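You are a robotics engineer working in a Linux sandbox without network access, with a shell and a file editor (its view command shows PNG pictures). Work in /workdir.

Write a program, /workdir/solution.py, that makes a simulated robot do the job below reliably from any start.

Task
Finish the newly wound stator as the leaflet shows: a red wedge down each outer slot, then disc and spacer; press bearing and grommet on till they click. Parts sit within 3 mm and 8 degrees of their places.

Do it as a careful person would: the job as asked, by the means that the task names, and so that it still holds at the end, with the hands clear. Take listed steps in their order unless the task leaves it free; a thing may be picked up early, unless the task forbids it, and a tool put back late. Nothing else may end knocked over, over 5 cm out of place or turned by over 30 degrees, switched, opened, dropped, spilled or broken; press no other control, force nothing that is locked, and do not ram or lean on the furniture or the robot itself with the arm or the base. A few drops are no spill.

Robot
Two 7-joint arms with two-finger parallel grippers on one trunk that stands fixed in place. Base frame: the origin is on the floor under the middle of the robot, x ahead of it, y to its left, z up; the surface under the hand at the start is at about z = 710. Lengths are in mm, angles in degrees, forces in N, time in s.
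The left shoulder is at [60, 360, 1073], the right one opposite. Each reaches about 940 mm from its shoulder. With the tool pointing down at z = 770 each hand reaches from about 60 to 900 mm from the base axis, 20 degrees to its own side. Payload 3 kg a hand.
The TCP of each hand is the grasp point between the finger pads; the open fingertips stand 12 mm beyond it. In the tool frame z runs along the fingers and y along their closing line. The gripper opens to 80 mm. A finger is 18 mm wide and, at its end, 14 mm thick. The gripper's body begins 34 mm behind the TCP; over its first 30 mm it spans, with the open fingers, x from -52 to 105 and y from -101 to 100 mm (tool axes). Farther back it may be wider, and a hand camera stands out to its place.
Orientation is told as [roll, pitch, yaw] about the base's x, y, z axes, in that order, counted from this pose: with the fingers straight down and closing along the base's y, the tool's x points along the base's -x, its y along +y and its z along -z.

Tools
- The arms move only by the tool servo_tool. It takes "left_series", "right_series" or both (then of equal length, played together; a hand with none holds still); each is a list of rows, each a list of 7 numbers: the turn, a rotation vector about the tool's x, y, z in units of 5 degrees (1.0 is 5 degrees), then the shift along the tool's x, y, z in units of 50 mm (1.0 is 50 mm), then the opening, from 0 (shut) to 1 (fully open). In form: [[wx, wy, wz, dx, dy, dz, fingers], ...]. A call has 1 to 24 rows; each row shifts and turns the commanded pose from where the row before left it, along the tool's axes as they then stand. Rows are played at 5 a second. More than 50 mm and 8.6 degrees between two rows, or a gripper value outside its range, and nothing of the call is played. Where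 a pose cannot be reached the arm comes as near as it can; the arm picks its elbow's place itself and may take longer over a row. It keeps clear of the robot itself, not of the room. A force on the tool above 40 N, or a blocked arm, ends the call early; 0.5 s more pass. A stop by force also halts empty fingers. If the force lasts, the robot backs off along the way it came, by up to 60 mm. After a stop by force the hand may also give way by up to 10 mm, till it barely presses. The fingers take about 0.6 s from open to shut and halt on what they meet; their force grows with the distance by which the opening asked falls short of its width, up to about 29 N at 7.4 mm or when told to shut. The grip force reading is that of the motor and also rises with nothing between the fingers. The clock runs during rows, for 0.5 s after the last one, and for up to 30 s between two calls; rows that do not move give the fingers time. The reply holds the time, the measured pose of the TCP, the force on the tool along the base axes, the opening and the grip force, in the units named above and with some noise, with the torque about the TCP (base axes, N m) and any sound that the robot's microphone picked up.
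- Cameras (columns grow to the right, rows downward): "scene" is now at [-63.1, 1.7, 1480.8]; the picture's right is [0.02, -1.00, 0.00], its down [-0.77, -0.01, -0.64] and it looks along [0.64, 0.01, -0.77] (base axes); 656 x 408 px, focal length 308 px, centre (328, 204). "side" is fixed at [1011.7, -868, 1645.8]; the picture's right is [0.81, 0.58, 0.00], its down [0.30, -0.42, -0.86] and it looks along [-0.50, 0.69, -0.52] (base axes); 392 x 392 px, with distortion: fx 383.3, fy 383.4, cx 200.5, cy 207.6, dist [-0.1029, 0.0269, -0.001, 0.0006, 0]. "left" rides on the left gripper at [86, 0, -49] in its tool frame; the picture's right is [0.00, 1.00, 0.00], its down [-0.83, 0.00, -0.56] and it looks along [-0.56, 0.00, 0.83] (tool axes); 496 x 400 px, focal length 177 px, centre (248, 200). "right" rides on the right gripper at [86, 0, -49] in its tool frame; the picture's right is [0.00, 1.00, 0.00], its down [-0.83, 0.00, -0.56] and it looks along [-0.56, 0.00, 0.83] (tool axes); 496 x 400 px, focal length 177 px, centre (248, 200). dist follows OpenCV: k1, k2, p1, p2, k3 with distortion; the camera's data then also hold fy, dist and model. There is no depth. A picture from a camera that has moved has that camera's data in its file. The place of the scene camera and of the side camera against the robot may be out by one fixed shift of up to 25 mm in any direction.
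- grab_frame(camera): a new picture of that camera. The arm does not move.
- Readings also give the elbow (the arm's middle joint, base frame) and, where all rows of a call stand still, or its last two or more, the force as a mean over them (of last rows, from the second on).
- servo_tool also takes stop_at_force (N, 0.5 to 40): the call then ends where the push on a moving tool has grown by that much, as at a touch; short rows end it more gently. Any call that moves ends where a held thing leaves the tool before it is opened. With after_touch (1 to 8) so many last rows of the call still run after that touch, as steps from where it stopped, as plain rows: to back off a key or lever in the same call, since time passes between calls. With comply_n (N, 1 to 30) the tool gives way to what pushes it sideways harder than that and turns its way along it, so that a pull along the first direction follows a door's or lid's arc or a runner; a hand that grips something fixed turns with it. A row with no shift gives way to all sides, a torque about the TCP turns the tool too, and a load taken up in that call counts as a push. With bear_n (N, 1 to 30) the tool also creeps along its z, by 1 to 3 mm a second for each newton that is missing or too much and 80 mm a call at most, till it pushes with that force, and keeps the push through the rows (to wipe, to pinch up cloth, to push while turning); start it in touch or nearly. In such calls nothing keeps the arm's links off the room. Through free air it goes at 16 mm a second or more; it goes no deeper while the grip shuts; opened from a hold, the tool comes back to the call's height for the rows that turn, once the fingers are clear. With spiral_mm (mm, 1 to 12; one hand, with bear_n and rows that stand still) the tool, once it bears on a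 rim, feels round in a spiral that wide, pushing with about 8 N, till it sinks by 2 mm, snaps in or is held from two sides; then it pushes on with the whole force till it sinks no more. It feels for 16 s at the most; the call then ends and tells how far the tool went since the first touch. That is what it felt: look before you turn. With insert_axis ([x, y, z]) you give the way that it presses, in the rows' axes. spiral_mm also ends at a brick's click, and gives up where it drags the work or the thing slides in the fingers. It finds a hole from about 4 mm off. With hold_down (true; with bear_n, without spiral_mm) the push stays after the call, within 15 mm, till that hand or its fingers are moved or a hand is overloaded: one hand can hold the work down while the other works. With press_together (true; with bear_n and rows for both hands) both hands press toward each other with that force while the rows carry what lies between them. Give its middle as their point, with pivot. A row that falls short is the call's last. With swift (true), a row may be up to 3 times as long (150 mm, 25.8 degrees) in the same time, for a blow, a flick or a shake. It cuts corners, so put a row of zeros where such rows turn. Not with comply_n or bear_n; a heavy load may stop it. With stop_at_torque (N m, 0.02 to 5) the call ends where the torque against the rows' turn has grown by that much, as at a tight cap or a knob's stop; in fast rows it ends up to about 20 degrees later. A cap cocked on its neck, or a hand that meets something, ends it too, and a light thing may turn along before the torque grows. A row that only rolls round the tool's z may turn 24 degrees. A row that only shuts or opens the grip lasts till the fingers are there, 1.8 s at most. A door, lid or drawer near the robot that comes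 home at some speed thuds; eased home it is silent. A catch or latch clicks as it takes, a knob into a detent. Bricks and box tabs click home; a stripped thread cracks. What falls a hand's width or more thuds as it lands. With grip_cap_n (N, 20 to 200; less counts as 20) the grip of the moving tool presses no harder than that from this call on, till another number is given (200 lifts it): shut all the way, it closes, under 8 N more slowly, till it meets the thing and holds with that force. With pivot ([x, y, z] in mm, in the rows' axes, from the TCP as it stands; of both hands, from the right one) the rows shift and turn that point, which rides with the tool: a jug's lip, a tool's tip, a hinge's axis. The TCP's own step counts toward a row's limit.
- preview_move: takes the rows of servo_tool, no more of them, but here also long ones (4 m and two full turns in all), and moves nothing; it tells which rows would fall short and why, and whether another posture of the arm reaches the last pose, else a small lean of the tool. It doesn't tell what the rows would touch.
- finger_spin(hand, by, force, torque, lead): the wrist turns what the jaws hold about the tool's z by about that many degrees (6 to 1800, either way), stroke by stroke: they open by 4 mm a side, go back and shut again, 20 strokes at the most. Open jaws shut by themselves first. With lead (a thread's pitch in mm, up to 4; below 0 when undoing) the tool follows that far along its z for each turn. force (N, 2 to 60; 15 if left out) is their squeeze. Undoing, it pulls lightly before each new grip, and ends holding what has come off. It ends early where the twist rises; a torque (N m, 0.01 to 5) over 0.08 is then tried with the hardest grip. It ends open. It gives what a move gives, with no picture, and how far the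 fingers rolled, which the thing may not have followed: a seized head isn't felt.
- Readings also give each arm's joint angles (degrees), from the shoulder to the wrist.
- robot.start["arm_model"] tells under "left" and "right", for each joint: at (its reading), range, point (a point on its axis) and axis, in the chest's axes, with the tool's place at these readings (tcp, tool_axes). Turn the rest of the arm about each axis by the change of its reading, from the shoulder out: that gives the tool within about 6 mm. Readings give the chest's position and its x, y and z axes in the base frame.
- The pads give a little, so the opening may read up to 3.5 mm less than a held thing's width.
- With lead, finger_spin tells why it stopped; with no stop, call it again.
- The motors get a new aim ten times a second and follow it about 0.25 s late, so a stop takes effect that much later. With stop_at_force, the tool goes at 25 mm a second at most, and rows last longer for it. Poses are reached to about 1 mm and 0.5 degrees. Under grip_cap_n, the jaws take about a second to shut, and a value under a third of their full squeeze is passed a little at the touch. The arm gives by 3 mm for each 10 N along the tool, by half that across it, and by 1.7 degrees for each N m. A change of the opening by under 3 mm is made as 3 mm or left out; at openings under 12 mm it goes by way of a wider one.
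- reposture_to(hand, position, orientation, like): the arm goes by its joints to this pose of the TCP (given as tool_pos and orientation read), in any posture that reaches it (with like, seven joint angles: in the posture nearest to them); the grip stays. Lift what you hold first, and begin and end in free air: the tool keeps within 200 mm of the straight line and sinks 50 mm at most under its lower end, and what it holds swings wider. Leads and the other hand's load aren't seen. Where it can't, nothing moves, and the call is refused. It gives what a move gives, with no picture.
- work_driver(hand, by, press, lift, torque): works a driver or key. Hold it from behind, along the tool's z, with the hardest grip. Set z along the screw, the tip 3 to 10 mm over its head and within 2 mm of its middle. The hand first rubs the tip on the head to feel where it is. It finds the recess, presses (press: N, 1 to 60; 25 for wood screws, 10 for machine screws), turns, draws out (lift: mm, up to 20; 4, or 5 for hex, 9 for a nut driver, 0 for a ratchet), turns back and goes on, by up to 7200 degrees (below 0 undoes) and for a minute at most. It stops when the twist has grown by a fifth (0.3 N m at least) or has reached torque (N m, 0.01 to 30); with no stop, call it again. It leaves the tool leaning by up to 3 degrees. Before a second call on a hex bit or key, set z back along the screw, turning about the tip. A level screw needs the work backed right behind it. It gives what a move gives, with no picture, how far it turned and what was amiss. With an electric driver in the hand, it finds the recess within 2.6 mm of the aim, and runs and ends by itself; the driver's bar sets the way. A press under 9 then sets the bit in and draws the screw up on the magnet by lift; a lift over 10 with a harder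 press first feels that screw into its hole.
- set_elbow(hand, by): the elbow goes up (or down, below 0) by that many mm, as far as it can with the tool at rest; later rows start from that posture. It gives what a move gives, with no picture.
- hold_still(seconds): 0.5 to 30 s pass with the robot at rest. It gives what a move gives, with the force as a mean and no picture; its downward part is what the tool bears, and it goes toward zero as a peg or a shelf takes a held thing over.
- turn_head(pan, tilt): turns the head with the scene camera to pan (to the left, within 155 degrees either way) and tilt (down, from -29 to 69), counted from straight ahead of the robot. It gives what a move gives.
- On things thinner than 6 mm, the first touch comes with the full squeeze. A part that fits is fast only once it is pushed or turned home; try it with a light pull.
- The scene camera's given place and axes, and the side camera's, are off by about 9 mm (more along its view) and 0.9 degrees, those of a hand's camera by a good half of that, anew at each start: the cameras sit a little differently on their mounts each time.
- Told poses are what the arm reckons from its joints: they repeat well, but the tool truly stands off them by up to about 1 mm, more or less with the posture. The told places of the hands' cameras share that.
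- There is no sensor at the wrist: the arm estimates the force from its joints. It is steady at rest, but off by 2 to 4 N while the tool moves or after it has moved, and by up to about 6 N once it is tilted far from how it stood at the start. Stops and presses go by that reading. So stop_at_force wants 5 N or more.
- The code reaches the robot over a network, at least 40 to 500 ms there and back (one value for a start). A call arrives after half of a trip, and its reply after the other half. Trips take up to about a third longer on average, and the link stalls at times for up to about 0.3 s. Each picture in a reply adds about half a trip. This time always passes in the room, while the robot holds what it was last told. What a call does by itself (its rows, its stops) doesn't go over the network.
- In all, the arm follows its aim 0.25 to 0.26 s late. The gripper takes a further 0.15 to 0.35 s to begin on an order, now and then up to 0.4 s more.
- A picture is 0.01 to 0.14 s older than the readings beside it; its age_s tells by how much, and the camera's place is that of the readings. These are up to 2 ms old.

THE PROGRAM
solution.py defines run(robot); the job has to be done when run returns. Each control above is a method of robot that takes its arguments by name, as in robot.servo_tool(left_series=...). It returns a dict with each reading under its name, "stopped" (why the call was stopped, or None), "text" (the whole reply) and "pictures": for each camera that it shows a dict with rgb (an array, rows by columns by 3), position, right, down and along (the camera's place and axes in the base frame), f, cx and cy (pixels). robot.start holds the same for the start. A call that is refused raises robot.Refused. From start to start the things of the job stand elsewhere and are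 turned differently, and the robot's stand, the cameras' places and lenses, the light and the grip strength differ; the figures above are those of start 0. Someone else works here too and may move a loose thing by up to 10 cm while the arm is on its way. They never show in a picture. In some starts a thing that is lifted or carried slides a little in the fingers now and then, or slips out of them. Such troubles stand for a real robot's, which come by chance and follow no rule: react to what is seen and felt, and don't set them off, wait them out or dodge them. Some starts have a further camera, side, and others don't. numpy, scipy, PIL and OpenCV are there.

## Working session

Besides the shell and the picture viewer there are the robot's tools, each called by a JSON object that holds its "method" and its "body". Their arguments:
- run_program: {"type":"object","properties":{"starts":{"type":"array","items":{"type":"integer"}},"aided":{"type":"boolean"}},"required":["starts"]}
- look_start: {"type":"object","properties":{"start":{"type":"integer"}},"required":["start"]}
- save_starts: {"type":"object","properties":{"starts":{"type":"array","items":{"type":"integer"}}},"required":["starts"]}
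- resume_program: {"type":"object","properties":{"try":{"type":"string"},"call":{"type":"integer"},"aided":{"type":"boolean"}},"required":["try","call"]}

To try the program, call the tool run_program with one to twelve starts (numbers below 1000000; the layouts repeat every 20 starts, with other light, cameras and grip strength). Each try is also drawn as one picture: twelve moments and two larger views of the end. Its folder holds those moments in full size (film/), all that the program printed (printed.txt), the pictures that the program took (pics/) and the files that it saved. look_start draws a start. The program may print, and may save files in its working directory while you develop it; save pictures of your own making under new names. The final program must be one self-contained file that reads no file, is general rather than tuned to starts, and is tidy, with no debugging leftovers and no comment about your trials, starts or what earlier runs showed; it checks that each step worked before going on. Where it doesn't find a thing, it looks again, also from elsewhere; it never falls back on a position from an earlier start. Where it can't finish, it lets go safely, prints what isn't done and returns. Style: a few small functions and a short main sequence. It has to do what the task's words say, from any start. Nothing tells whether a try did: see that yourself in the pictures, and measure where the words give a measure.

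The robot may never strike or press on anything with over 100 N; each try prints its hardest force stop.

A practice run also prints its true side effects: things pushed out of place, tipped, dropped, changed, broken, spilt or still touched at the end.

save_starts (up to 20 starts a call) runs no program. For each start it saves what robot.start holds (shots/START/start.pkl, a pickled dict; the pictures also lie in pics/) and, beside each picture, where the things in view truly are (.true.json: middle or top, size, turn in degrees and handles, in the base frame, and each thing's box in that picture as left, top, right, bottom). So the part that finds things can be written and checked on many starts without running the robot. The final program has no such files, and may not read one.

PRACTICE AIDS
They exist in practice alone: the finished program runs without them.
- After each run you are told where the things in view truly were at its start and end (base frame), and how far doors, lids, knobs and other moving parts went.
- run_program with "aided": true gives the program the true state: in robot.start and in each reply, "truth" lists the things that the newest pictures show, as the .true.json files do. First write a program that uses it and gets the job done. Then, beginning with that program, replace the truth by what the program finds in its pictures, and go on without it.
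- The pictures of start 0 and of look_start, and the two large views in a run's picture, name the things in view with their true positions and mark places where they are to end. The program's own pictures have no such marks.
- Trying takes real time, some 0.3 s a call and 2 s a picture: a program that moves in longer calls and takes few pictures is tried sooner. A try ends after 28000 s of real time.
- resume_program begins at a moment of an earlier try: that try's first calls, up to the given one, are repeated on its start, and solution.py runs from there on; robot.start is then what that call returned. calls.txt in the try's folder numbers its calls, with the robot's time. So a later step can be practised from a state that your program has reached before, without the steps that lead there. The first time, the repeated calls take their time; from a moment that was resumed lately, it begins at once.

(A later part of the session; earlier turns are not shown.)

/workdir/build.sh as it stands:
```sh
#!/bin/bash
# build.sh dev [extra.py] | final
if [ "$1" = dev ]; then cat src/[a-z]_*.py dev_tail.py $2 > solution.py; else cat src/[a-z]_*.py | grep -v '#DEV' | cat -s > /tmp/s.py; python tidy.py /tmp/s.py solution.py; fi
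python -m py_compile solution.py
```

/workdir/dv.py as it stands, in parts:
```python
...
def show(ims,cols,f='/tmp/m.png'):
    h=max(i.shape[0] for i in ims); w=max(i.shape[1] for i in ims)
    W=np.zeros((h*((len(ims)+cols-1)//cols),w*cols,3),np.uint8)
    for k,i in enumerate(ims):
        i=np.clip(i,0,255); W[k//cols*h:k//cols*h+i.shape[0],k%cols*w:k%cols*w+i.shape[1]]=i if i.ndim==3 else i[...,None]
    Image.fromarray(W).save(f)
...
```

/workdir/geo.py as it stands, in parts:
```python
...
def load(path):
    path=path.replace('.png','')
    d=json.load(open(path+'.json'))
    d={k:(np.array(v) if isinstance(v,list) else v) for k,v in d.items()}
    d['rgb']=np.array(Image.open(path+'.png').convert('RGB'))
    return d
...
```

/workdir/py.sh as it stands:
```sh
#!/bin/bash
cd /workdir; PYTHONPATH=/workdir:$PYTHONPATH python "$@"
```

{"method": "run_program", "body": {"starts": [162,163,164,165,166,167,168,169,175,179,195,199], "aided": false}}

```text
start 162: the program ran to its end; ended at 622 s after 401 calls; force stops 0; side effects: none; picture: runs/039_start162/film.png
truly, at the start (base frame, mm): long red wedge middle [508.0, -111.0, 735.0], turned -89.0 degrees; long red wedge middle [508.0, -143.0, 735.0], turned -89.0 degrees; long red wedge middle [513.0, 152.0, 735.0], turned -90.0 degrees; long red wedge middle [513.0, 120.0, 735.0], turned -90.0 degrees; green insulating disc middle [597.0, 245.0, 731.0], turned -90.0 degrees; brass spacer middle [581.0, 154.0, 723.0], turned 45.0 degrees; orange sealed bearing middle [623.0, -157.0, 723.0], turned -79.0 degrees; black grommet middle [606.0, -264.0, 725.0], turned -143.0 degrees; wedge and bearing board middle [562.0, -190.0, 720.0], turned -89.0 degrees; wedge and disc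 board middle [565.0, 200.0, 720.0], turned -90.0 degrees; stator leaflet middle [756.0, 52.0, 844.0], turned -90.0 degrees; newly wound stator middle [565.0, 0.0, 781.0], turned -90.0 degrees; copper wire middle [680.0, 483.0, 718.0]; wedging block middle [565.0, 0.0, 730.0], turned -90.0 degrees
truly, at the end (base frame, mm): long red wedge middle [549.0, 60.0, 767.0], turned -75.0 degrees; long red wedge middle [625.0, -15.0, 767.0], turned -15.0 degrees; long red wedge middle [521.0, 43.0, 767.0], turned -46.0 degrees; long red wedge middle [609.0, -43.0, 767.0], turned -43.0 degrees; long red wedge middle [505.0, 16.0, 767.0], turned -15.0 degrees; long red wedge middle [581.0, -59.0, 767.0], turned -76.0 degrees; long red wedge middle [580.0, 60.0, 767.0], turned -102.0 degrees; long red wedge middle [506.0, -16.0, 767.0], turned -164.0 degrees; long red wedge middle [609.0, 44.0, 767.0], turned -134.0 degrees; long red wedge middle [522.0, -44.0, 767.0], turned -135.0 degrees; long red wedge middle [625.0, 17.0, 767.0], turned -165.0 degrees; long red wedge middle [549.0, -60.0, 767.0], turned -101.0 degrees; green insulating disc middle [565.0, 0.0, 773.0], turned -93.0 degrees; brass spacer middle [565.0, 0.0, 783.0], turned 15.0 degrees; orange sealed bearing middle [565.0, 0.0, 794.0], turned -69.0 degrees; black grommet middle [565.0, 0.0, 835.0], turned -144.0 degrees
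The stator is finished.

start 163: the program ran to its end; ended at 658 s after 435 calls; force stops 0; side effects: none; picture: runs/039_start163/film.png
truly, at the start (base frame, mm): long red wedge middle [454.0, 379.0, 735.0], turned -88.0 degrees; long red wedge middle [463.0, -20.0, 735.0], turned -90.0 degrees; long red wedge middle [455.0, 347.0, 735.0], turned -88.0 degrees; long red wedge middle [463.0, -52.0, 735.0], turned -90.0 degrees; long red wedge middle [456.0, 315.0, 735.0], turned -88.0 degrees; long red wedge middle [463.0, -84.0, 735.0], turned -90.0 degrees; long red wedge middle [457.0, 283.0, 735.0], turned -88.0 degrees; long red wedge middle [463.0, -116.0, 735.0], turned -90.0 degrees; long red wedge middle [458.0, 251.0, 735.0], turned -88.0 degrees; long red wedge middle [463.0, -148.0, 735.0], turned -90.0 degrees; long red wedge middle [459.0, 219.0, 735.0], turned -88.0 degrees; long red wedge middle [463.0, -180.0, 735.0], turned -90.0 degrees; green insulating disc middle [539.0, 347.0, 731.0], turned -88.0 degrees; brass spacer middle [537.0, 229.0, 723.0], turned -3.0 degrees; orange sealed bearing middle [423.0, -192.0, 720.0], turned -174.0 degrees; black grommet middle [423.0, -135.0, 721.0], turned -76.0 degrees
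truly, at the end (base frame, mm): long red wedge middle [499.0, 160.0, 767.0], turned -74.0 degrees; long red wedge middle [574.0, 84.0, 767.0], turned -15.0 degrees; long red wedge middle [471.0, 144.0, 767.0], turned -45.0 degrees; long red wedge middle [559.0, 56.0, 767.0], turned -44.0 degrees; long red wedge middle [455.0, 116.0, 767.0], turned -15.0 degrees; long red wedge middle [531.0, 40.0, 767.0], turned -74.0 degrees; long red wedge middle [531.0, 160.0, 767.0], turned -105.0 degrees; long red wedge middle [455.0, 84.0, 767.0], turned -164.0 degrees; long red wedge middle [559.0, 144.0, 767.0], turned -135.0 degrees; long red wedge middle [472.0, 56.0, 767.0], turned -136.0 degrees; long red wedge middle [575.0, 116.0, 767.0], turned -165.0 degrees; long red wedge middle [499.0, 40.0, 767.0], turned -105.0 degrees; green insulating disc middle [515.0, 100.0, 773.0], turned -88.0 degrees; brass spacer middle [515.0, 100.0, 783.0], turned -38.0 degrees; orange sealed bearing middle [515.0, 100.0, 794.0], turned -173.0 degrees; black grommet middle [515.0, 100.0, 835.0], turned -79.0 degrees
The stator is finished.

start 164: the program ran to its end; ended at 765 s after 472 calls; force stops 0; side effects: none; picture: runs/039_start164/film.png
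truly, at the start (base frame, mm): long red wedge middle [456.0, -137.0, 735.0], turned -90.0 degrees; long red wedge middle [457.0, -169.0, 735.0], turned -90.0 degrees; long red wedge middle [463.0, 184.0, 735.0], turned -90.0 degrees; long red wedge middle [463.0, 152.0, 735.0], turned -90.0 degrees; long red wedge middle [463.0, 120.0, 735.0], turned -90.0 degrees; green insulating disc middle [547.0, 245.0, 731.0], turned -90.0 degrees; brass spacer middle [500.0, 106.0, 723.0], turned 25.0 degrees; orange sealed bearing middle [524.0, -199.0, 723.0], turned 122.0 degrees; black grommet middle [546.0, -121.0, 725.0], turned 148.0 degrees; wedge and bearing board middle [509.0, -216.0, 720.0], turned -90.0 degrees; stator leaflet middle [706.0, 52.0, 844.0], turned -90.0 degrees; wedge and disc board middle [515.0, 200.0, 720.0], turned -90.0 degrees; newly wound stator middle [515.0, 0.0, 781.0], turned -90.0 degrees; wedging block middle [515.0, 0.0, 730.0], turned -90.0 degrees; copper wire middle [630.0, 483.0, 718.0]
truly, at the end (base frame, mm): long red wedge middle [498.0, 59.0, 767.0], turned -73.0 degrees; long red wedge middle [575.0, -14.0, 767.0], turned -14.0 degrees; long red wedge middle [470.0, 43.0, 767.0], turned -43.0 degrees; long red wedge middle [560.0, -42.0, 767.0], turned -44.0 degrees; long red wedge middle [455.0, 15.0, 767.0], turned -13.0 degrees; long red wedge middle [533.0, -59.0, 767.0], turned -74.0 degrees; long red wedge middle [529.0, 60.0, 767.0], turned -104.0 degrees; long red wedge middle [456.0, -18.0, 767.0], turned -164.0 degrees; long red wedge middle [558.0, 45.0, 767.0], turned -134.0 degrees; long red wedge middle [473.0, -45.0, 767.0], turned -133.0 degrees; long red wedge middle [574.0, 18.0, 767.0], turned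 -164.0 degrees; long red wedge middle [501.0, -60.0, 767.0], turned -104.0 degrees; green insulating disc middle [515.0, 0.0, 773.0], turned -90.0 degrees; brass spacer middle [516.0, 0.0, 783.0], turned 70.0 degrees; orange sealed bearing middle [515.0, 0.0, 794.0], turned 122.0 degrees; black grommet middle [515.0, 0.0, 835.0], turned 175.0 degrees
The stator is finished.

start 165: the program ran to its end; ended at 1029 s after 578 calls; force stops 0; side effects: none; picture: runs/039_start165/film.png
truly, at the start (base frame, mm): long red wedge middle [463.0, -20.0, 735.0], turned -90.0 degrees; long red wedge middle [463.0, -52.0, 735.0], turned -90.0 degrees; long red wedge middle [463.0, -84.0, 735.0], turned -90.0 degrees; long red wedge middle [459.0, 285.0, 735.0], turned -87.0 degrees; long red wedge middle [463.0, -116.0, 735.0], turned -90.0 degrees; long red wedge middle [461.0, 253.0, 735.0], turned -87.0 degrees; long red wedge middle [463.0, -148.0, 735.0], turned -90.0 degrees; long red wedge middle [462.0, 221.0, 735.0], turned -87.0 degrees; green insulating disc middle [540.0, 349.0, 731.0], turned -87.0 degrees; brass spacer middle [570.0, 234.0, 723.0], turned -76.0 degrees; orange sealed bearing middle [558.0, -11.0, 723.0], turned -140.0 degrees; black grommet middle [518.0, -99.0, 725.0], turned -127.0 degrees; wedge and disc board middle [510.0, 303.0, 720.0], turned -87.0 degrees; newly wound stator middle [515.0, 100.0, 781.0], turned -90.0 degrees; wedge and bearing board middle [515.0, -100.0, 720.0], turned -90.0 degrees; wedging block middle [515.0, 100.0, 730.0], turned -90.0 degrees
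truly, at the end (base frame, mm): long red wedge middle [574.0, 85.0, 767.0], turned -14.0 degrees; long red wedge middle [471.0, 144.0, 767.0], turned -43.0 degrees; long red wedge middle [559.0, 57.0, 767.0], turned -45.0 degrees; long red wedge middle [455.0, 116.0, 767.0], turned -14.0 degrees; long red wedge middle [558.0, 145.0, 767.0], turned -134.0 degrees; long red wedge middle [574.0, 117.0, 767.0], turned -164.0 degrees; green insulating disc middle [515.0, 101.0, 773.0], turned -86.0 degrees; brass spacer middle [515.0, 100.0, 783.0], turned -95.0 degrees; orange sealed bearing middle [568.0, 11.0, 722.0], turned -131.0 degrees; black grommet middle [521.0, -94.0, 725.0], turned -127.0 degrees; copper wire middle [630.0, 583.0, 718.0]; wedge and disc board middle [494.0, 293.0, 720.0], turned -84.0 degrees
truly, parts that move: red side cutters handle turns from 0 (shut) to 38 (open) degrees: -0 at the start, -0 to -0 on the way, -0 at the end
Stopped: the bearing was not found, or could not be picked up. Not done: bearing, grommet.

start 166: the program ran to its end; ended at 778 s after 464 calls; force stops 0; side effects: none; picture: runs/039_start166/film.png
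truly, at the start (base frame, mm): long red wedge middle [513.0, 230.0, 735.0], turned -90.0 degrees; long red wedge middle [513.0, -170.0, 735.0], turned -90.0 degrees; long red wedge middle [513.0, 198.0, 735.0], turned -90.0 degrees; long red wedge middle [513.0, -202.0, 735.0], turned -90.0 degrees; long red wedge middle [513.0, 166.0, 735.0], turned -90.0 degrees; long red wedge middle [513.0, -234.0, 735.0], turned -90.0 degrees; long red wedge middle [513.0, 134.0, 735.0], turned -90.0 degrees; long red wedge middle [513.0, -266.0, 735.0], turned -90.0 degrees; long red wedge middle [513.0, 102.0, 735.0], turned -90.0 degrees; long red wedge middle [513.0, 70.0, 735.0], turned -90.0 degrees; green insulating disc middle [597.0, 195.0, 731.0], turned -90.0 degrees; brass spacer middle [563.0, 97.0, 723.0], turned 82.0 degrees; orange sealed bearing middle [569.0, -217.0, 723.0], turned -131.0 degrees; black grommet middle [680.0, -256.0, 717.0], turned 45.0 degrees; wedge and bearing board middle [565.0, -250.0, 720.0], turned -90.0 degrees; newly wound stator middle [565.0, -50.0, 781.0], turned -90.0 degrees
truly, at the end (base frame, mm): long red wedge middle [548.0, 9.0, 767.0], turned -75.0 degrees; long red wedge middle [624.0, -66.0, 767.0], turned -14.0 degrees; long red wedge middle [521.0, -7.0, 767.0], turned -43.0 degrees; long red wedge middle [609.0, -93.0, 767.0], turned -45.0 degrees; long red wedge middle [505.0, -35.0, 767.0], turned -16.0 degrees; long red wedge middle [581.0, -110.0, 767.0], turned -75.0 degrees; long red wedge middle [580.0, 10.0, 767.0], turned -105.0 degrees; long red wedge middle [505.0, -67.0, 767.0], turned -165.0 degrees; long red wedge middle [608.0, -6.0, 767.0], turned -137.0 degrees; long red wedge middle [521.0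, -94.0, 767.0], turned -135.0 degrees; long red wedge middle [624.0, -34.0, 767.0], turned -165.0 degrees; long red wedge middle [549.0, -110.0, 767.0], turned -107.0 degrees; green insulating disc middle [564.0, -50.0, 773.0], turned -89.0 degrees; brass spacer middle [565.0, -50.0, 783.0], turned 43.0 degrees; orange sealed bearing middle [565.0, -50.0, 794.0], turned -106.0 degrees; black grommet middle [565.0, -50.0, 835.0], turned 70.0 degrees
The stator is finished.

start 167: the program ran to its end; ended at 690 s after 442 calls; force stops 0; side effects: none; picture: runs/039_start167/film.png
truly, at the start (base frame, mm): long red wedge middle [463.0, 234.0, 735.0], turned -90.0 degrees; long red wedge middle [463.0, 202.0, 735.0], turned -90.0 degrees; long red wedge middle [463.0, 170.0, 735.0], turned -90.0 degrees; green insulating disc middle [547.0, 295.0, 731.0], turned -90.0 degrees; brass spacer middle [547.0, 200.0, 723.0], turned -90.0 degrees; orange sealed bearing middle [516.0, -240.0, 723.0], turned 161.0 degrees; black grommet middle [632.0, -205.0, 717.0], turned -135.0 degrees; wedge and disc board middle [515.0, 250.0, 720.0], turned -90.0 degrees; stator leaflet middle [706.0, 102.0, 844.0], turned -90.0 degrees; copper wire middle [630.0, 533.0, 718.0]; wedge and bearing board middle [515.0, -150.0, 720.0], turned -90.0 degrees; newly wound stator middle [515.0, 50.0, 781.0], turned -90.0 degrees; wedging block middle [515.0, 50.0, 730.0], turned -90.0 degrees
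truly, at the end (base frame, mm): long red wedge middle [498.0, 109.0, 767.0], turned -74.0 degrees; long red wedge middle [575.0, 35.0, 767.0], turned -15.0 degrees; long red wedge middle [470.0, 92.0, 767.0], turned -46.0 degrees; long red wedge middle [559.0, 7.0, 767.0], turned -44.0 degrees; long red wedge middle [455.0, 65.0, 767.0], turned -14.0 degrees; long red wedge middle [532.0, -9.0, 767.0], turned -74.0 degrees; long red wedge middle [530.0, 110.0, 767.0], turned -104.0 degrees; long red wedge middle [455.0, 33.0, 767.0], turned -161.0 degrees; long red wedge middle [558.0, 94.0, 767.0], turned -134.0 degrees; long red wedge middle [472.0, 5.0, 767.0], turned -134.0 degrees; long red wedge middle [574.0, 67.0, 767.0], turned -163.0 degrees; long red wedge middle [500.0, -10.0, 767.0], turned -104.0 degrees; green insulating disc middle [515.0, 50.0, 773.0], turned -91.0 degrees; brass spacer middle [515.0, 50.0, 783.0], turned -114.0 degrees; orange sealed bearing middle [515.0, 50.0, 794.0], turned 161.0 degrees; black grommet middle [515.0, 50.0, 835.0], turned -122.0 degrees
truly, parts that move: red side cutters handle turns from 0 (shut) to 38 (open) degrees: -0 at the start, -0 to -0 on the way, -0 at the end
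The stator is finished.

start 168: the program ran to its end; ended at 738 s after 450 calls; force stops 0; side effects: none; picture: runs/039_start168/film.png
truly, at the start (base frame, mm): long red wedge middle [463.0, 330.0, 735.0], turned -90.0 degrees; long red wedge middle [454.0, -59.0, 735.0], turned -89.0 degrees; long red wedge middle [454.0, -91.0, 735.0], turned -89.0 degrees; long red wedge middle [455.0, -123.0, 735.0], turned -89.0 degrees; long red wedge middle [463.0, 234.0, 735.0], turned -90.0 degrees; long red wedge middle [463.0, 202.0, 735.0], turned -90.0 degrees; long red wedge middle [463.0, 170.0, 735.0], turned -90.0 degrees; long red wedge middle [456.0, -219.0, 735.0], turned -89.0 degrees; green insulating disc middle [547.0, 295.0, 731.0], turned -90.0 degrees; brass spacer middle [577.0, 188.0, 723.0], turned -29.0 degrees; orange sealed bearing middle [516.0, -147.0, 723.0], turned -152.0 degrees; black grommet middle [605.0, -222.0, 717.0], turned 148.0 degrees; stator leaflet middle [706.0, 102.0, 844.0], turned -90.0 degrees; wedge and bearing board middle [507.0, -138.0, 720.0], turned -89.0 degrees; wedge and disc board middle [515.0, 250.0, 720.0], turned -90.0 degrees; newly wound stator middle [515.0, 50.0, 781.0], turned -90.0 degrees
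truly, at the end (base frame, mm): long red wedge middle [499.0, 109.0, 767.0], turned -75.0 degrees; long red wedge middle [575.0, 34.0, 767.0], turned -15.0 degrees; long red wedge middle [472.0, 93.0, 767.0], turned -45.0 degrees; long red wedge middle [558.0, 6.0, 767.0], turned -45.0 degrees; long red wedge middle [455.0, 66.0, 767.0], turned -14.0 degrees; long red wedge middle [531.0, -10.0, 767.0], turned -76.0 degrees; long red wedge middle [531.0, 109.0, 767.0], turned -106.0 degrees; long red wedge middle [455.0, 34.0, 767.0], turned -165.0 degrees; long red wedge middle [559.0, 93.0, 767.0], turned -135.0 degrees; long red wedge middle [471.0, 6.0, 767.0], turned -135.0 degrees; long red wedge middle [575.0, 66.0, 767.0], turned -166.0 degrees; long red wedge middle [499.0, -9.0, 767.0], turned -106.0 degrees; green insulating disc middle [515.0, 50.0, 773.0], turned -90.0 degrees; brass spacer middle [515.0, 50.0, 783.0], turned -50.0 degrees; orange sealed bearing middle [515.0, 50.0, 794.0], turned -153.0 degrees; black grommet middle [515.0, 50.0, 835.0], turned 148.0 degrees
truly, parts that move: red side cutters handle turns from 0 (shut) to 38 (open) degrees: -0 at the start, -0 to -0 on the way, -0 at the end
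The stator is finished.

start 169: the program ran to its end; ended at 807 s after 453 calls; force stops 0; side effects: none; picture: runs/039_start169/film.png
truly, at the start (base frame, mm): long red wedge middle [463.0, 280.0, 735.0], turned -90.0 degrees; long red wedge middle [463.0, -120.0, 735.0], turned -90.0 degrees; long red wedge middle [463.0, 248.0, 735.0], turned -90.0 degrees; long red wedge middle [463.0, -152.0, 735.0], turned -90.0 degrees; long red wedge middle [463.0, 216.0, 735.0], turned -90.0 degrees; long red wedge middle [463.0, -184.0, 735.0], turned -90.0 degrees; long red wedge middle [463.0, 184.0, 735.0], turned -90.0 degrees; long red wedge middle [463.0, -216.0, 735.0], turned -90.0 degrees; long red wedge middle [463.0, 152.0, 735.0], turned -90.0 degrees; long red wedge middle [463.0, 120.0, 735.0], turned -90.0 degrees; green insulating disc middle [547.0, 245.0, 731.0], turned -90.0 degrees; brass spacer middle [500.0, 122.0, 723.0], turned 178.0 degrees; orange sealed bearing middle [527.0, -291.0, 723.0], turned -96.0 degrees; black grommet middle [514.0, -222.0, 725.0], turned -108.0 degrees; wedge and disc board middle [515.0, 200.0, 720.0], turned -90.0 degrees; newly wound stator middle [515.0, 0.0, 781.0], turned -90.0 degrees
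truly, at the end (base frame, mm): long red wedge middle [499.0, 60.0, 767.0], turned -75.0 degrees; long red wedge middle [471.0, 44.0, 767.0], turned -45.0 degrees; long red wedge middle [558.0, -44.0, 767.0], turned -47.0 degrees; long red wedge middle [455.0, 17.0, 767.0], turned -15.0 degrees; long red wedge middle [530.0, -59.0, 767.0], turned -75.0 degrees; long red wedge middle [531.0, 60.0, 767.0], turned -105.0 degrees; long red wedge middle [455.0, -16.0, 767.0], turned -166.0 degrees; long red wedge middle [559.0, 43.0, 767.0], turned -135.0 degrees; long red wedge middle [471.0, -43.0, 767.0], turned -135.0 degrees; long red wedge middle [575.0, 16.0, 767.0], turned -166.0 degrees; long red wedge middle [499.0, -59.0, 767.0], turned -105.0 degrees; green insulating disc middle [515.0, 0.0, 773.0], turned -90.0 degrees; brass spacer middle [515.0, 0.0, 783.0], turned -143.0 degrees; orange sealed bearing middle [515.0, 0.0, 794.0], turned -96.0 degrees; black grommet middle [515.0, 0.0, 835.0], turned -107.0 degrees; copper wire middle [630.0, 483.0, 718.0]
The stator is finished.

start 175: the program ran to its end; ended at 707 s after 441 calls; force stops 0; side effects: none; picture: runs/039_start175/film.png
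truly, at the start (base frame, mm): long red wedge middle [463.0, 180.0, 735.0], turned -90.0 degrees; long red wedge middle [463.0, -220.0, 735.0], turned -90.0 degrees; long red wedge middle [463.0, 148.0, 735.0], turned -90.0 degrees; long red wedge middle [463.0, 116.0, 735.0], turned -90.0 degrees; long red wedge middle [463.0, 84.0, 735.0], turned -90.0 degrees; long red wedge middle [463.0, 52.0, 735.0], turned -90.0 degrees; long red wedge middle [463.0, 20.0, 735.0], turned -90.0 degrees; long red wedge middle [463.0, -380.0, 735.0], turned -90.0 degrees; green insulating disc middle [547.0, 145.0, 731.0], turned -90.0 degrees; brass spacer middle [572.0, 14.0, 723.0], turned -73.0 degrees; orange sealed bearing middle [531.0, -361.0, 723.0], turned -148.0 degrees; black grommet middle [517.0, -307.0, 725.0], turned 178.0 degrees; stator leaflet middle [706.0, -48.0, 844.0], turned -90.0 degrees; wedge and disc board middle [515.0, 100.0, 720.0], turned -90.0 degrees; wedge and bearing board middle [515.0, -300.0, 720.0], turned -90.0 degrees; newly wound stator middle [515.0, -100.0, 781.0], turned -90.0 degrees
truly, at the end (base frame, mm): long red wedge middle [499.0, -40.0, 767.0], turned -75.0 degrees; long red wedge middle [575.0, -116.0, 767.0], turned -15.0 degrees; long red wedge middle [472.0, -57.0, 767.0], turned -45.0 degrees; long red wedge middle [559.0, -144.0, 767.0], turned -45.0 degrees; long red wedge middle [456.0, -84.0, 767.0], turned -16.0 degrees; long red wedge middle [532.0, -160.0, 767.0], turned -74.0 degrees; long red wedge middle [531.0, -40.0, 767.0], turned -107.0 degrees; long red wedge middle [456.0, -116.0, 767.0], turned -165.0 degrees; long red wedge middle [559.0, -56.0, 767.0], turned -138.0 degrees; long red wedge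 middle [472.0, -144.0, 767.0], turned -132.0 degrees; long red wedge middle [575.0, -84.0, 767.0], turned -165.0 degrees; long red wedge middle [499.0, -160.0, 767.0], turned -105.0 degrees; green insulating disc middle [515.0, -100.0, 773.0], turned -86.0 degrees; brass spacer middle [516.0, -100.0, 783.0], turned -93.0 degrees; orange sealed bearing middle [515.0, -100.0, 794.0], turned -149.0 degrees; black grommet middle [515.0, -100.0, 835.0], turned 177.0 degrees
The stator is finished.

start 179: the program ran to its end; ended at 730 s after 433 calls; force stops 0; side effects: none; picture: runs/039_start179/film.png
truly, at the start (base frame, mm): long red wedge middle [505.0, 277.0, 735.0], turned -91.0 degrees; long red wedge middle [500.0, -119.0, 735.0], turned -86.0 degrees; long red wedge middle [505.0, 245.0, 735.0], turned -91.0 degrees; long red wedge middle [502.0, -151.0, 735.0], turned -86.0 degrees; long red wedge middle [504.0, 213.0, 735.0], turned -91.0 degrees; long red wedge middle [504.0, -183.0, 735.0], turned -86.0 degrees; long red wedge middle [503.0, 181.0, 735.0], turned -91.0 degrees; long red wedge middle [507.0, -214.0, 735.0], turned -86.0 degrees; long red wedge middle [502.0, 149.0, 735.0], turned -91.0 degrees; long red wedge middle [509.0, -246.0, 735.0], turned -86.0 degrees; long red wedge middle [502.0, 117.0, 735.0], turned -91.0 degrees; long red wedge middle [511.0, -278.0, 735.0], turned -86.0 degrees; green insulating disc middle [589.0, 240.0, 731.0], turned -91.0 degrees; brass spacer middle [586.0, 145.0, 723.0], turned -91.0 degrees; orange sealed bearing middle [641.0, -202.0, 722.0], turned 161.0 degrees; black grommet middle [596.0, -100.0, 725.0], turned 2.0 degrees
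truly, at the end (base frame, mm): long red wedge middle [550.0, 60.0, 767.0], turned -76.0 degrees; long red wedge middle [625.0, -17.0, 767.0], turned -16.0 degrees; long red wedge middle [523.0, 44.0, 767.0], turned -46.0 degrees; long red wedge middle [608.0, -44.0, 767.0], turned -46.0 degrees; long red wedge middle [506.0, 17.0, 767.0], turned -15.0 degrees; long red wedge middle [581.0, -60.0, 767.0], turned -78.0 degrees; long red wedge middle [582.0, 60.0, 767.0], turned -106.0 degrees; long red wedge middle [505.0, -15.0, 767.0], turned -168.0 degrees; long red wedge middle [610.0, 43.0, 767.0], turned -137.0 degrees; long red wedge middle [521.0, -43.0, 767.0], turned -136.0 degrees; long red wedge middle [625.0, 15.0, 767.0], turned -167.0 degrees; long red wedge middle [548.0, -59.0, 767.0], turned -106.0 degrees; green insulating disc middle [565.0, 0.0, 773.0], turned -91.0 degrees; brass spacer middle [566.0, 0.0, 783.0], turned -121.0 degrees; orange sealed bearing middle [565.0, 0.0, 794.0], turned 156.0 degrees; black grommet middle [565.0, 0.0, 835.0], turned 53.0 degrees
truly, parts that move: red side cutters handle turns from 0 (shut) to 38 (open) degrees: -0 at the start, -0 to -0 on the way, -0 at the end
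The stator is finished.

start 195: the program ran to its end; ended at 768 s after 468 calls; force stops 0; side effects: none; picture: runs/039_start195/film.png
truly, at the start (base frame, mm): long red wedge middle [463.0, 180.0, 735.0], turned -90.0 degrees; long red wedge middle [463.0, -220.0, 735.0], turned -90.0 degrees; long red wedge middle [463.0, 148.0, 735.0], turned -90.0 degrees; long red wedge middle [463.0, -252.0, 735.0], turned -90.0 degrees; long red wedge middle [463.0, 116.0, 735.0], turned -90.0 degrees; long red wedge middle [463.0, 84.0, 735.0], turned -90.0 degrees; long red wedge middle [463.0, 52.0, 735.0], turned -90.0 degrees; long red wedge middle [463.0, 20.0, 735.0], turned -90.0 degrees; green insulating disc middle [547.0, 145.0, 731.0], turned -90.0 degrees; brass spacer middle [572.0, 14.0, 723.0], turned -73.0 degrees; orange sealed bearing middle [531.0, -361.0, 723.0], turned -148.0 degrees; black grommet middle [517.0, -307.0, 725.0], turned 178.0 degrees; wedge and disc board middle [515.0, 100.0, 720.0], turned -90.0 degrees; stator leaflet middle [706.0, -48.0, 844.0], turned -90.0 degrees; wedge and bearing board middle [515.0, -300.0, 720.0], turned -90.0 degrees; copper wire middle [630.0, 383.0, 718.0]
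truly, at the end (base frame, mm): long red wedge middle [500.0, -40.0, 767.0], turned -75.0 degrees; long red wedge middle [575.0, -116.0, 767.0], turned -18.0 degrees; long red wedge middle [472.0, -56.0, 767.0], turned -46.0 degrees; long red wedge middle [558.0, -144.0, 767.0], turned -45.0 degrees; long red wedge middle [455.0, -84.0, 767.0], turned -15.0 degrees; long red wedge middle [531.0, -160.0, 767.0], turned -77.0 degrees; long red wedge middle [532.0, -40.0, 767.0], turned -105.0 degrees; long red wedge middle [456.0, -115.0, 767.0], turned -165.0 degrees; long red wedge middle [559.0, -56.0, 767.0], turned -136.0 degrees; long red wedge middle [575.0, -84.0, 767.0], turned -165.0 degrees; long red wedge middle [499.0, -160.0, 767.0], turned -105.0 degrees; green insulating disc middle [515.0, -100.0, 773.0], turned -90.0 degrees; brass spacer middle [515.0, -100.0, 783.0], turned -93.0 degrees; orange sealed bearing middle [515.0, -100.0, 794.0], turned -149.0 degrees; black grommet middle [515.0, -100.0, 835.0], turned 146.0 degrees; copper wire middle [630.0, 383.0, 718.0]
The stator is finished.

start 199: the program ran to its end; ended at 778 s after 479 calls; force stops 0; side effects: none; picture: runs/039_start199/film.png
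truly, at the start (base frame, mm): long red wedge middle [500.0, -119.0, 735.0], turned -86.0 degrees; long red wedge middle [502.0, -151.0, 735.0], turned -86.0 degrees; long red wedge middle [504.0, -183.0, 735.0], turned -86.0 degrees; long red wedge middle [502.0, 148.0, 735.0], turned -91.0 degrees; long red wedge middle [509.0, -247.0, 735.0], turned -86.0 degrees; long red wedge middle [502.0, 116.0, 735.0], turned -91.0 degrees; long red wedge middle [511.0, -278.0, 735.0], turned -86.0 degrees; green insulating disc middle [589.0, 239.0, 731.0], turned -91.0 degrees; brass spacer middle [586.0, 144.0, 723.0], turned -91.0 degrees; orange sealed bearing middle [641.0, -202.0, 722.0], turned 161.0 degrees; black grommet middle [596.0, -100.0, 725.0], turned 2.0 degrees; wedge and bearing board middle [557.0, -195.0, 720.0], turned -86.0 degrees; wedge and disc board middle [556.0, 195.0, 720.0], turned -91.0 degrees; newly wound stator middle [565.0, 0.0, 781.0], turned -90.0 degrees; stator leaflet middle [756.0, 52.0, 844.0], turned -90.0 degrees; wedging block middle [565.0, 0.0, 730.0], turned -90.0 degrees
truly, at the end (base frame, mm): long red wedge middle [550.0, 60.0, 767.0], turned -76.0 degrees; long red wedge middle [625.0, -17.0, 767.0], turned -16.0 degrees; long red wedge middle [522.0, 44.0, 767.0], turned -45.0 degrees; long red wedge middle [608.0, -45.0, 767.0], turned -46.0 degrees; long red wedge middle [506.0, 16.0, 767.0], turned -16.0 degrees; long red wedge middle [580.0, -60.0, 767.0], turned -75.0 degrees; long red wedge middle [582.0, 59.0, 767.0], turned -106.0 degrees; long red wedge middle [505.0, -16.0, 767.0], turned -166.0 degrees; long red wedge middle [609.0, 42.0, 767.0], turned -135.0 degrees; long red wedge middle [625.0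, 15.0, 767.0], turned -165.0 degrees; green insulating disc middle [565.0, 0.0, 773.0], turned -91.0 degrees; brass spacer middle [565.0, 0.0, 783.0], turned -120.0 degrees; orange sealed bearing middle [565.0, 0.0, 794.0], turned 160.0 degrees; black grommet middle [565.0, 0.0, 835.0], turned -60.0 degrees; copper wire middle [680.0, 483.0, 718.0]
truly, parts that move: red side cutters handle turns from 0 (shut) to 38 (open) degrees: -0 at the start, -0 to -0 on the way, -0 at the end
The stator is finished.
```

```bash
cd /workdir && cp solution.py final_v3.py && cat lastpics.py && python lastpics.py 039_start169 039_start195 039_start199
```

```text
import sys,glob,json,numpy as np,cv2
from PIL import Image
tiles=[]
for d in sys.argv[1:]:
    fs=sorted(glob.glob(f'runs/{d}/pics/*.png'),key=lambda f:int(f.split('/')[-1].split('_')[0]))
    fs=[f for f in fs if 'left' in f.split('/')[-1] or 'right' in f.split('/')[-1]]
    im=Image.open(fs[-1]).convert('RGB'); print(d,fs[-1],im.size)
    a=np.array(im.crop((98,110,398,360)).resize((600,500),Image.LANCZOS)); cv2.putText(a,d,(5,20),0,0.7,(255,255,0),2); tiles.append(a)
while len(tiles)%2: tiles.append(0*tiles[0])
Image.fromarray(np.vstack([np.hstack(tiles[i:i+2]) for i in range(0,len(tiles),2)])).save('/tmp/m.png')
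039_start169 runs/039_start169/pics/491_right.png (496, 400)
039_start195 runs/039_start195/pics/502_right.png (496, 400)
039_start199 runs/039_start199/pics/518_right.png (496, 400)
```

View /tmp/m.png

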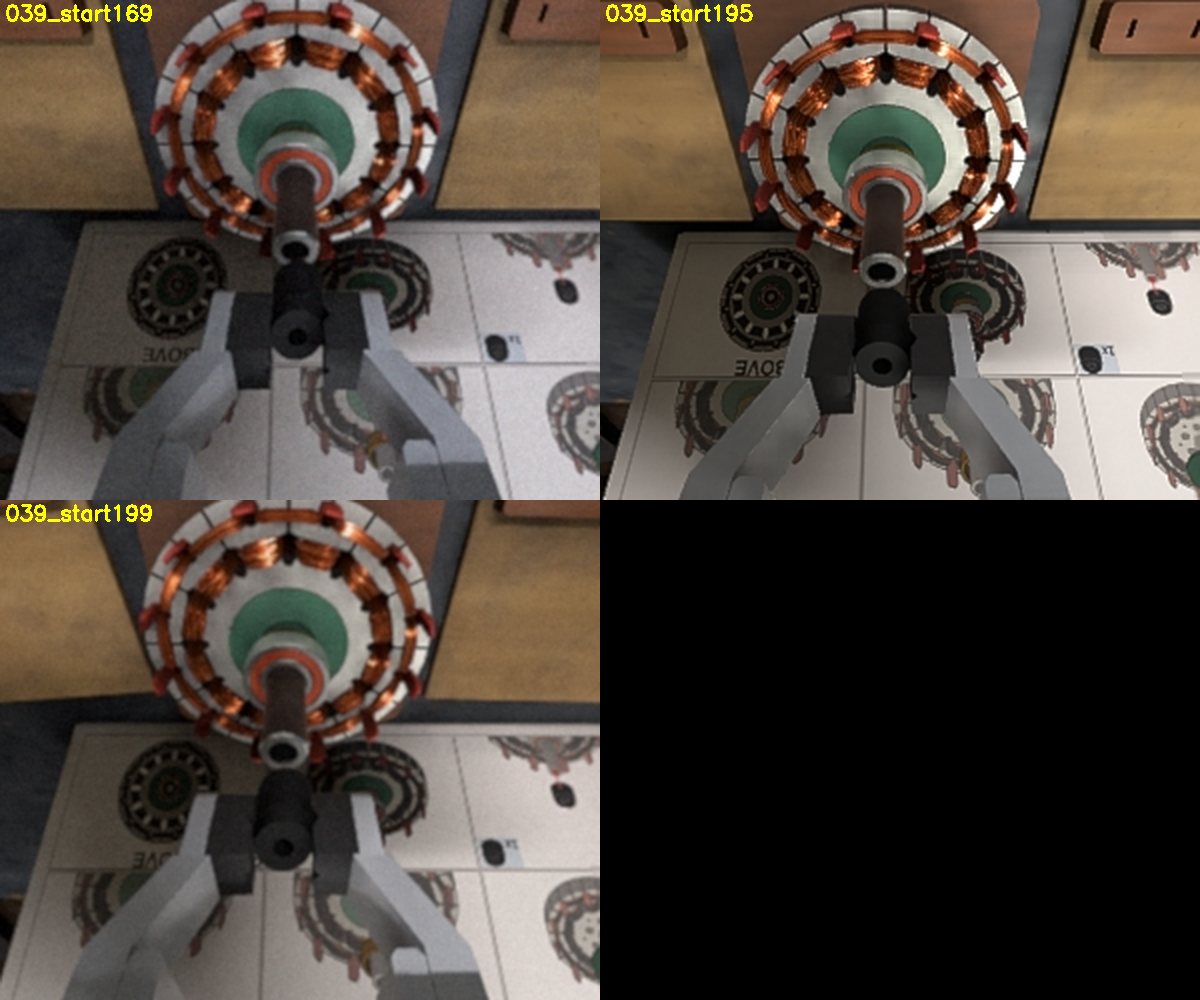

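View /workdir/runs/039_start165/film.png

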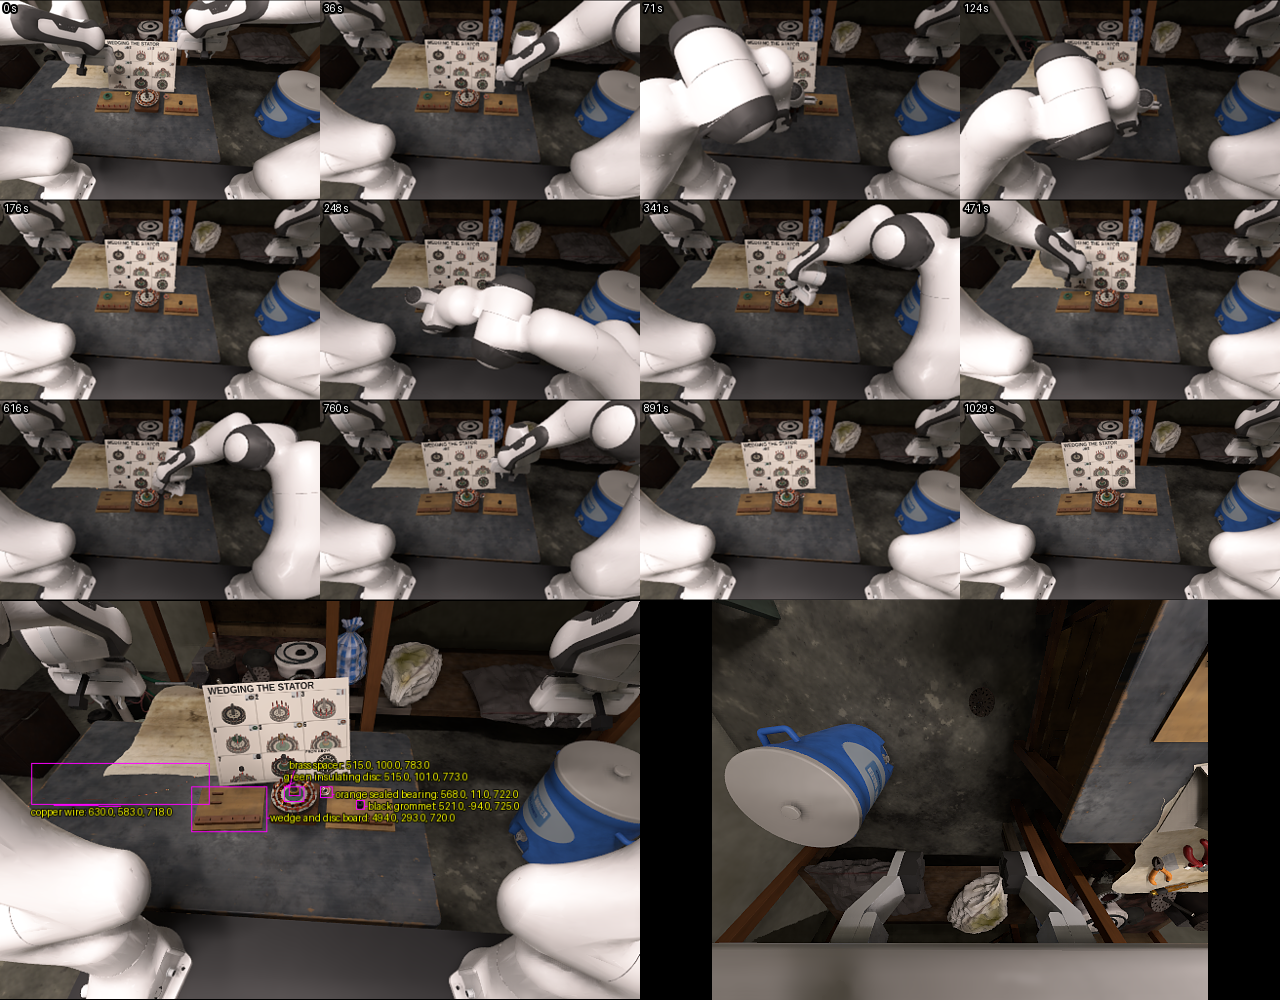

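```bash
cd /workdir && cat > /tmp/v.py <<'E'
import glob,sys,json,numpy as np,cv2
from PIL import Image
from dv import show
fs=sorted(glob.glob('runs/039_start165/pics/*.png'),key=lambda f:int(f.split('/')[-1].split('_')[0]))
ims=[]
for f in fs:
    n=int(f.split('/')[-1].split('_')[0])
    if 'scene' in f or 'side' in f: continue
    c=json.load(open(f[:-3]+'json')); R=np.array([c['right'],c['down'],c['along']]); l=R@(np.array([563,0,724])-c['position'])
    u=(np.array([c['cx'],c['cy']])+c['f']*l[:2]/l[2]).astype(int)
    if l[2]<10 or not(20<u[0]<476 and 20<u[1]<300) or 'left' in f or not(n<25 or 330<n<520): continue
    im=np.pad(np.array(Image.open(f).convert('RGB')),((100,100),(100,100),(0,0)))[u[1]+30:u[1]+170,u[0]+30:u[0]+170]
    im=cv2.resize(im,(210,210),interpolation=cv2.INTER_CUBIC); cv2.putText(im,'%d y%.0f'%(n,np.degrees(np.arctan2(c['right'][1],c['right'][0]))-90),(3,14),0,0.5,(255,255,0),1); ims.append(im)
print(len(ims)); show(ims[:35],7)
E
./py.sh /tmp/v.py; awk '$1>=365 && $1<=470{printf "%s:%s:%s ",$1,$2,substr($4,1,2)}' runs/039_start165/calls.txt
```

```text
40
365:598.1:se 366:598.4:gr 367:605.0:se 368:605.2:gr 369:607.6:se 370:607.9:gr 371:610.5:se 372:610.8:gr 373:615.7:se 374:618.3:se 375:620.3:se 376:621.8:se 377:623.6:se 378:625.5:se 379:627.0:se 380:630.4:se 381:632.2:se 382:634.2:se 383:636.4:se 384:638.4:se 385:638.6:gr 386:640.1:se 387:640.5:gr 388:646.4:se 389:646.6:gr 390:649.1:se 391:649.5:gr 392:652.1:se 393:652.3:gr 394:657.0:se 395:658.2:se 396:659.4:se 397:660.6:se 398:661.7:se 399:666.0:se 400:666.2:gr 401:668.5:se 402:668.8:gr 403:671.2:se 404:671.6:gr 405:676.3:se 406:677.4:se 407:678.8:se 408:679.8:se 409:682.5:se 410:682.8:gr 411:685.4:se 412:685.8:gr 413:688.3:se 414:688.6:gr 415:693.9:se 416:695.1:se 417:697.6:se 418:698.7:se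 419:703.8:se 420:704.0:gr 421:706.4:se 422:706.6:gr 423:709.2:se 424:709.5:gr 425:713.9:se 426:715.2:se 427:716.4:se 428:719.1:se 429:719.5:gr 430:721.9:se 431:722.2:gr 432:724.5:se 433:724.8:gr 434:730.0:se 435:730.3:gr 436:732.6:se 437:732.9:gr 438:735.4:se 439:735.7:gr 440:739.8:se 441:742.8:re 442:745.8:se 443:746.0:gr 444:747.7:se 445:747.9:gr 446:752.4:se 447:754.9:re 448:757.7:se 449:758.0:gr 450:760.3:se 451:760.5:gr 452:766.6:se 453:767.0:gr 454:769.2:se 455:769.5:gr 456:772.0:se 457:772.3:gr 458:776.9:se 459:778.1:se 460:779.3:se 461:780.6:se 462:781.6:se 463:785.9:se 464:786.2:gr 465:788.4:se 466:788.7:gr 467:791.0:se 468:791.3:gr 469:796.1:se 470:797.3:se 
```

View /tmp/m.png

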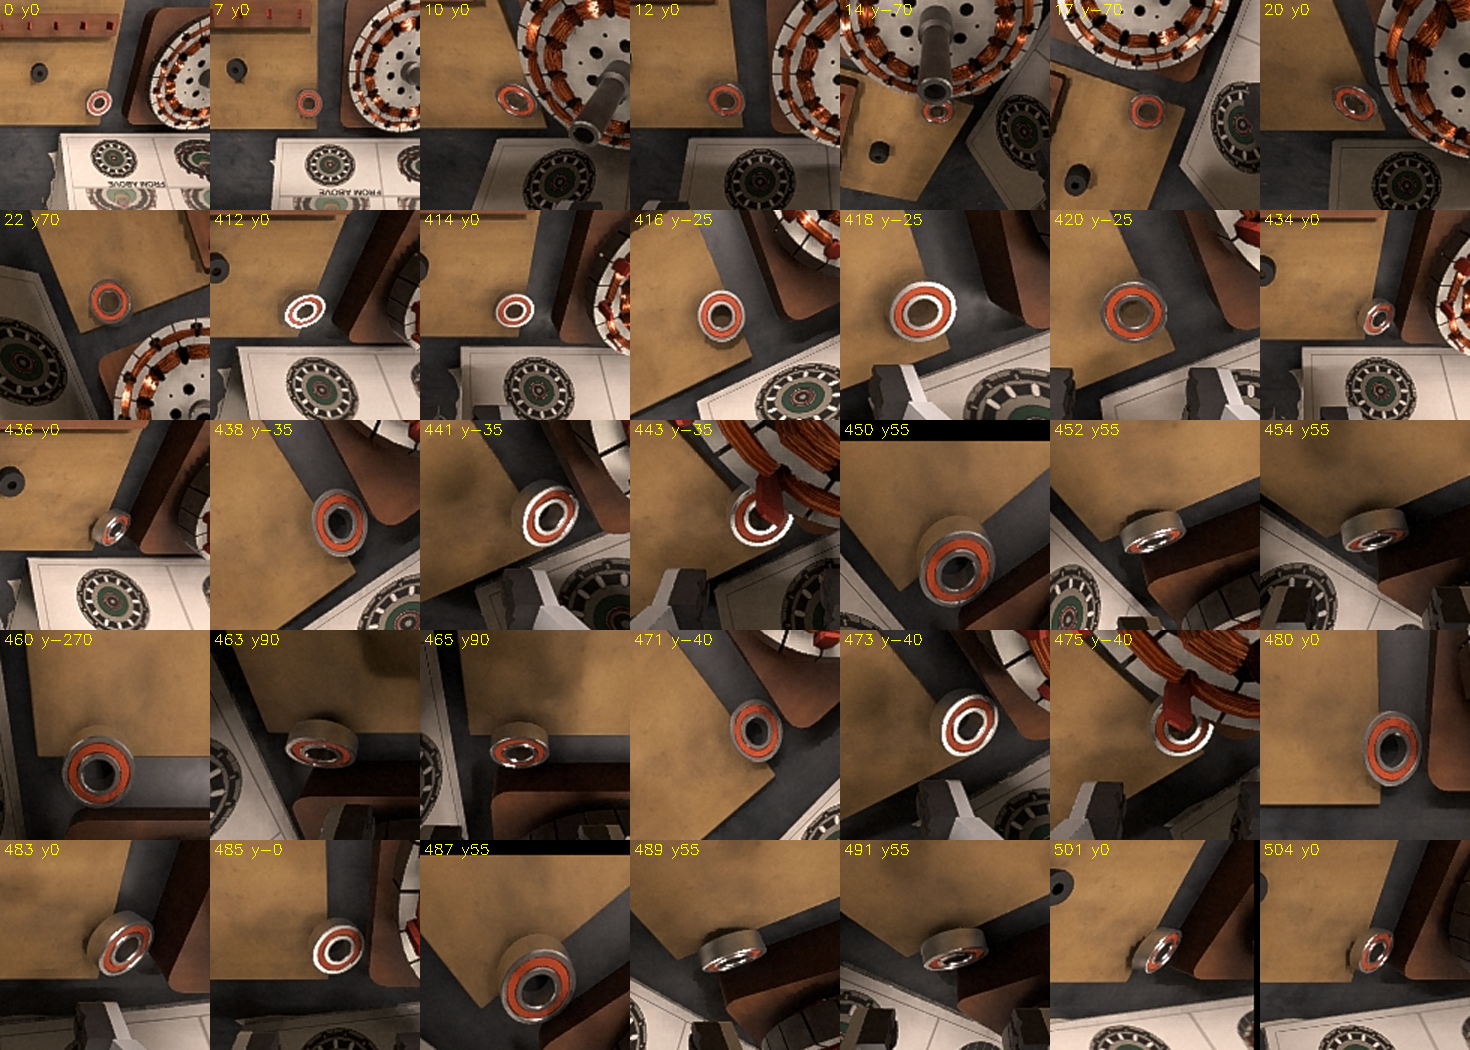

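```bash
cd /workdir && ./build.sh dev
```

```text
(no output)
```

{"method": "run_program", "body": {"starts": [165], "aided": true}}

```text
start 165: the program ran to its end; ended at 745 s after 445 calls; force stops 0; side effects: none; picture: runs/040_start165/film.png
truly, at the start (base frame, mm): long red wedge middle [463.0, -20.0, 735.0], turned -90.0 degrees; long red wedge middle [463.0, -52.0, 735.0], turned -90.0 degrees; long red wedge middle [463.0, -84.0, 735.0], turned -90.0 degrees; long red wedge middle [459.0, 285.0, 735.0], turned -87.0 degrees; long red wedge middle [463.0, -116.0, 735.0], turned -90.0 degrees; long red wedge middle [461.0, 253.0, 735.0], turned -87.0 degrees; long red wedge middle [463.0, -148.0, 735.0], turned -90.0 degrees; long red wedge middle [462.0, 221.0, 735.0], turned -87.0 degrees; green insulating disc middle [540.0, 349.0, 731.0], turned -87.0 degrees; brass spacer middle [570.0, 234.0, 723.0], turned -76.0 degrees; orange sealed bearing middle [558.0, -11.0, 723.0], turned -140.0 degrees; black grommet middle [518.0, -99.0, 725.0], turned -127.0 degrees; wedge and disc board middle [510.0, 303.0, 720.0], turned -87.0 degrees; newly wound stator middle [515.0, 100.0, 781.0], turned -90.0 degrees; wedge and bearing board middle [515.0, -100.0, 720.0], turned -90.0 degrees; wedging block middle [515.0, 100.0, 730.0], turned -90.0 degrees
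truly, at the end (base frame, mm): long red wedge middle [498.0, 159.0, 767.0], turned -74.0 degrees; long red wedge middle [575.0, 85.0, 767.0], turned -15.0 degrees; long red wedge middle [471.0, 143.0, 767.0], turned -45.0 degrees; long red wedge middle [559.0, 57.0, 767.0], turned -44.0 degrees; long red wedge middle [455.0, 115.0, 767.0], turned -14.0 degrees; long red wedge middle [532.0, 40.0, 767.0], turned -74.0 degrees; long red wedge middle [531.0, 160.0, 767.0], turned -104.0 degrees; long red wedge middle [456.0, 83.0, 767.0], turned -164.0 degrees; long red wedge middle [558.0, 144.0, 767.0], turned -134.0 degrees; long red wedge middle [472.0, 56.0, 767.0], turned -135.0 degrees; long red wedge middle [574.0, 117.0, 767.0], turned -164.0 degrees; long red wedge middle [500.0, 40.0, 767.0], turned -105.0 degrees; green insulating disc middle [516.0, 100.0, 773.0], turned -86.0 degrees; brass spacer middle [515.0, 100.0, 783.0], turned -96.0 degrees; orange sealed bearing middle [515.0, 100.0, 794.0], turned -115.0 degrees; black grommet middle [515.0, 100.0, 835.0], turned -120.0 degrees
truly, parts that move: red side cutters handle turns from 0 (shut) to 38 (open) degrees: -0 at the start, -0 to -0 on the way, -0 at the end
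The stator is finished.
```

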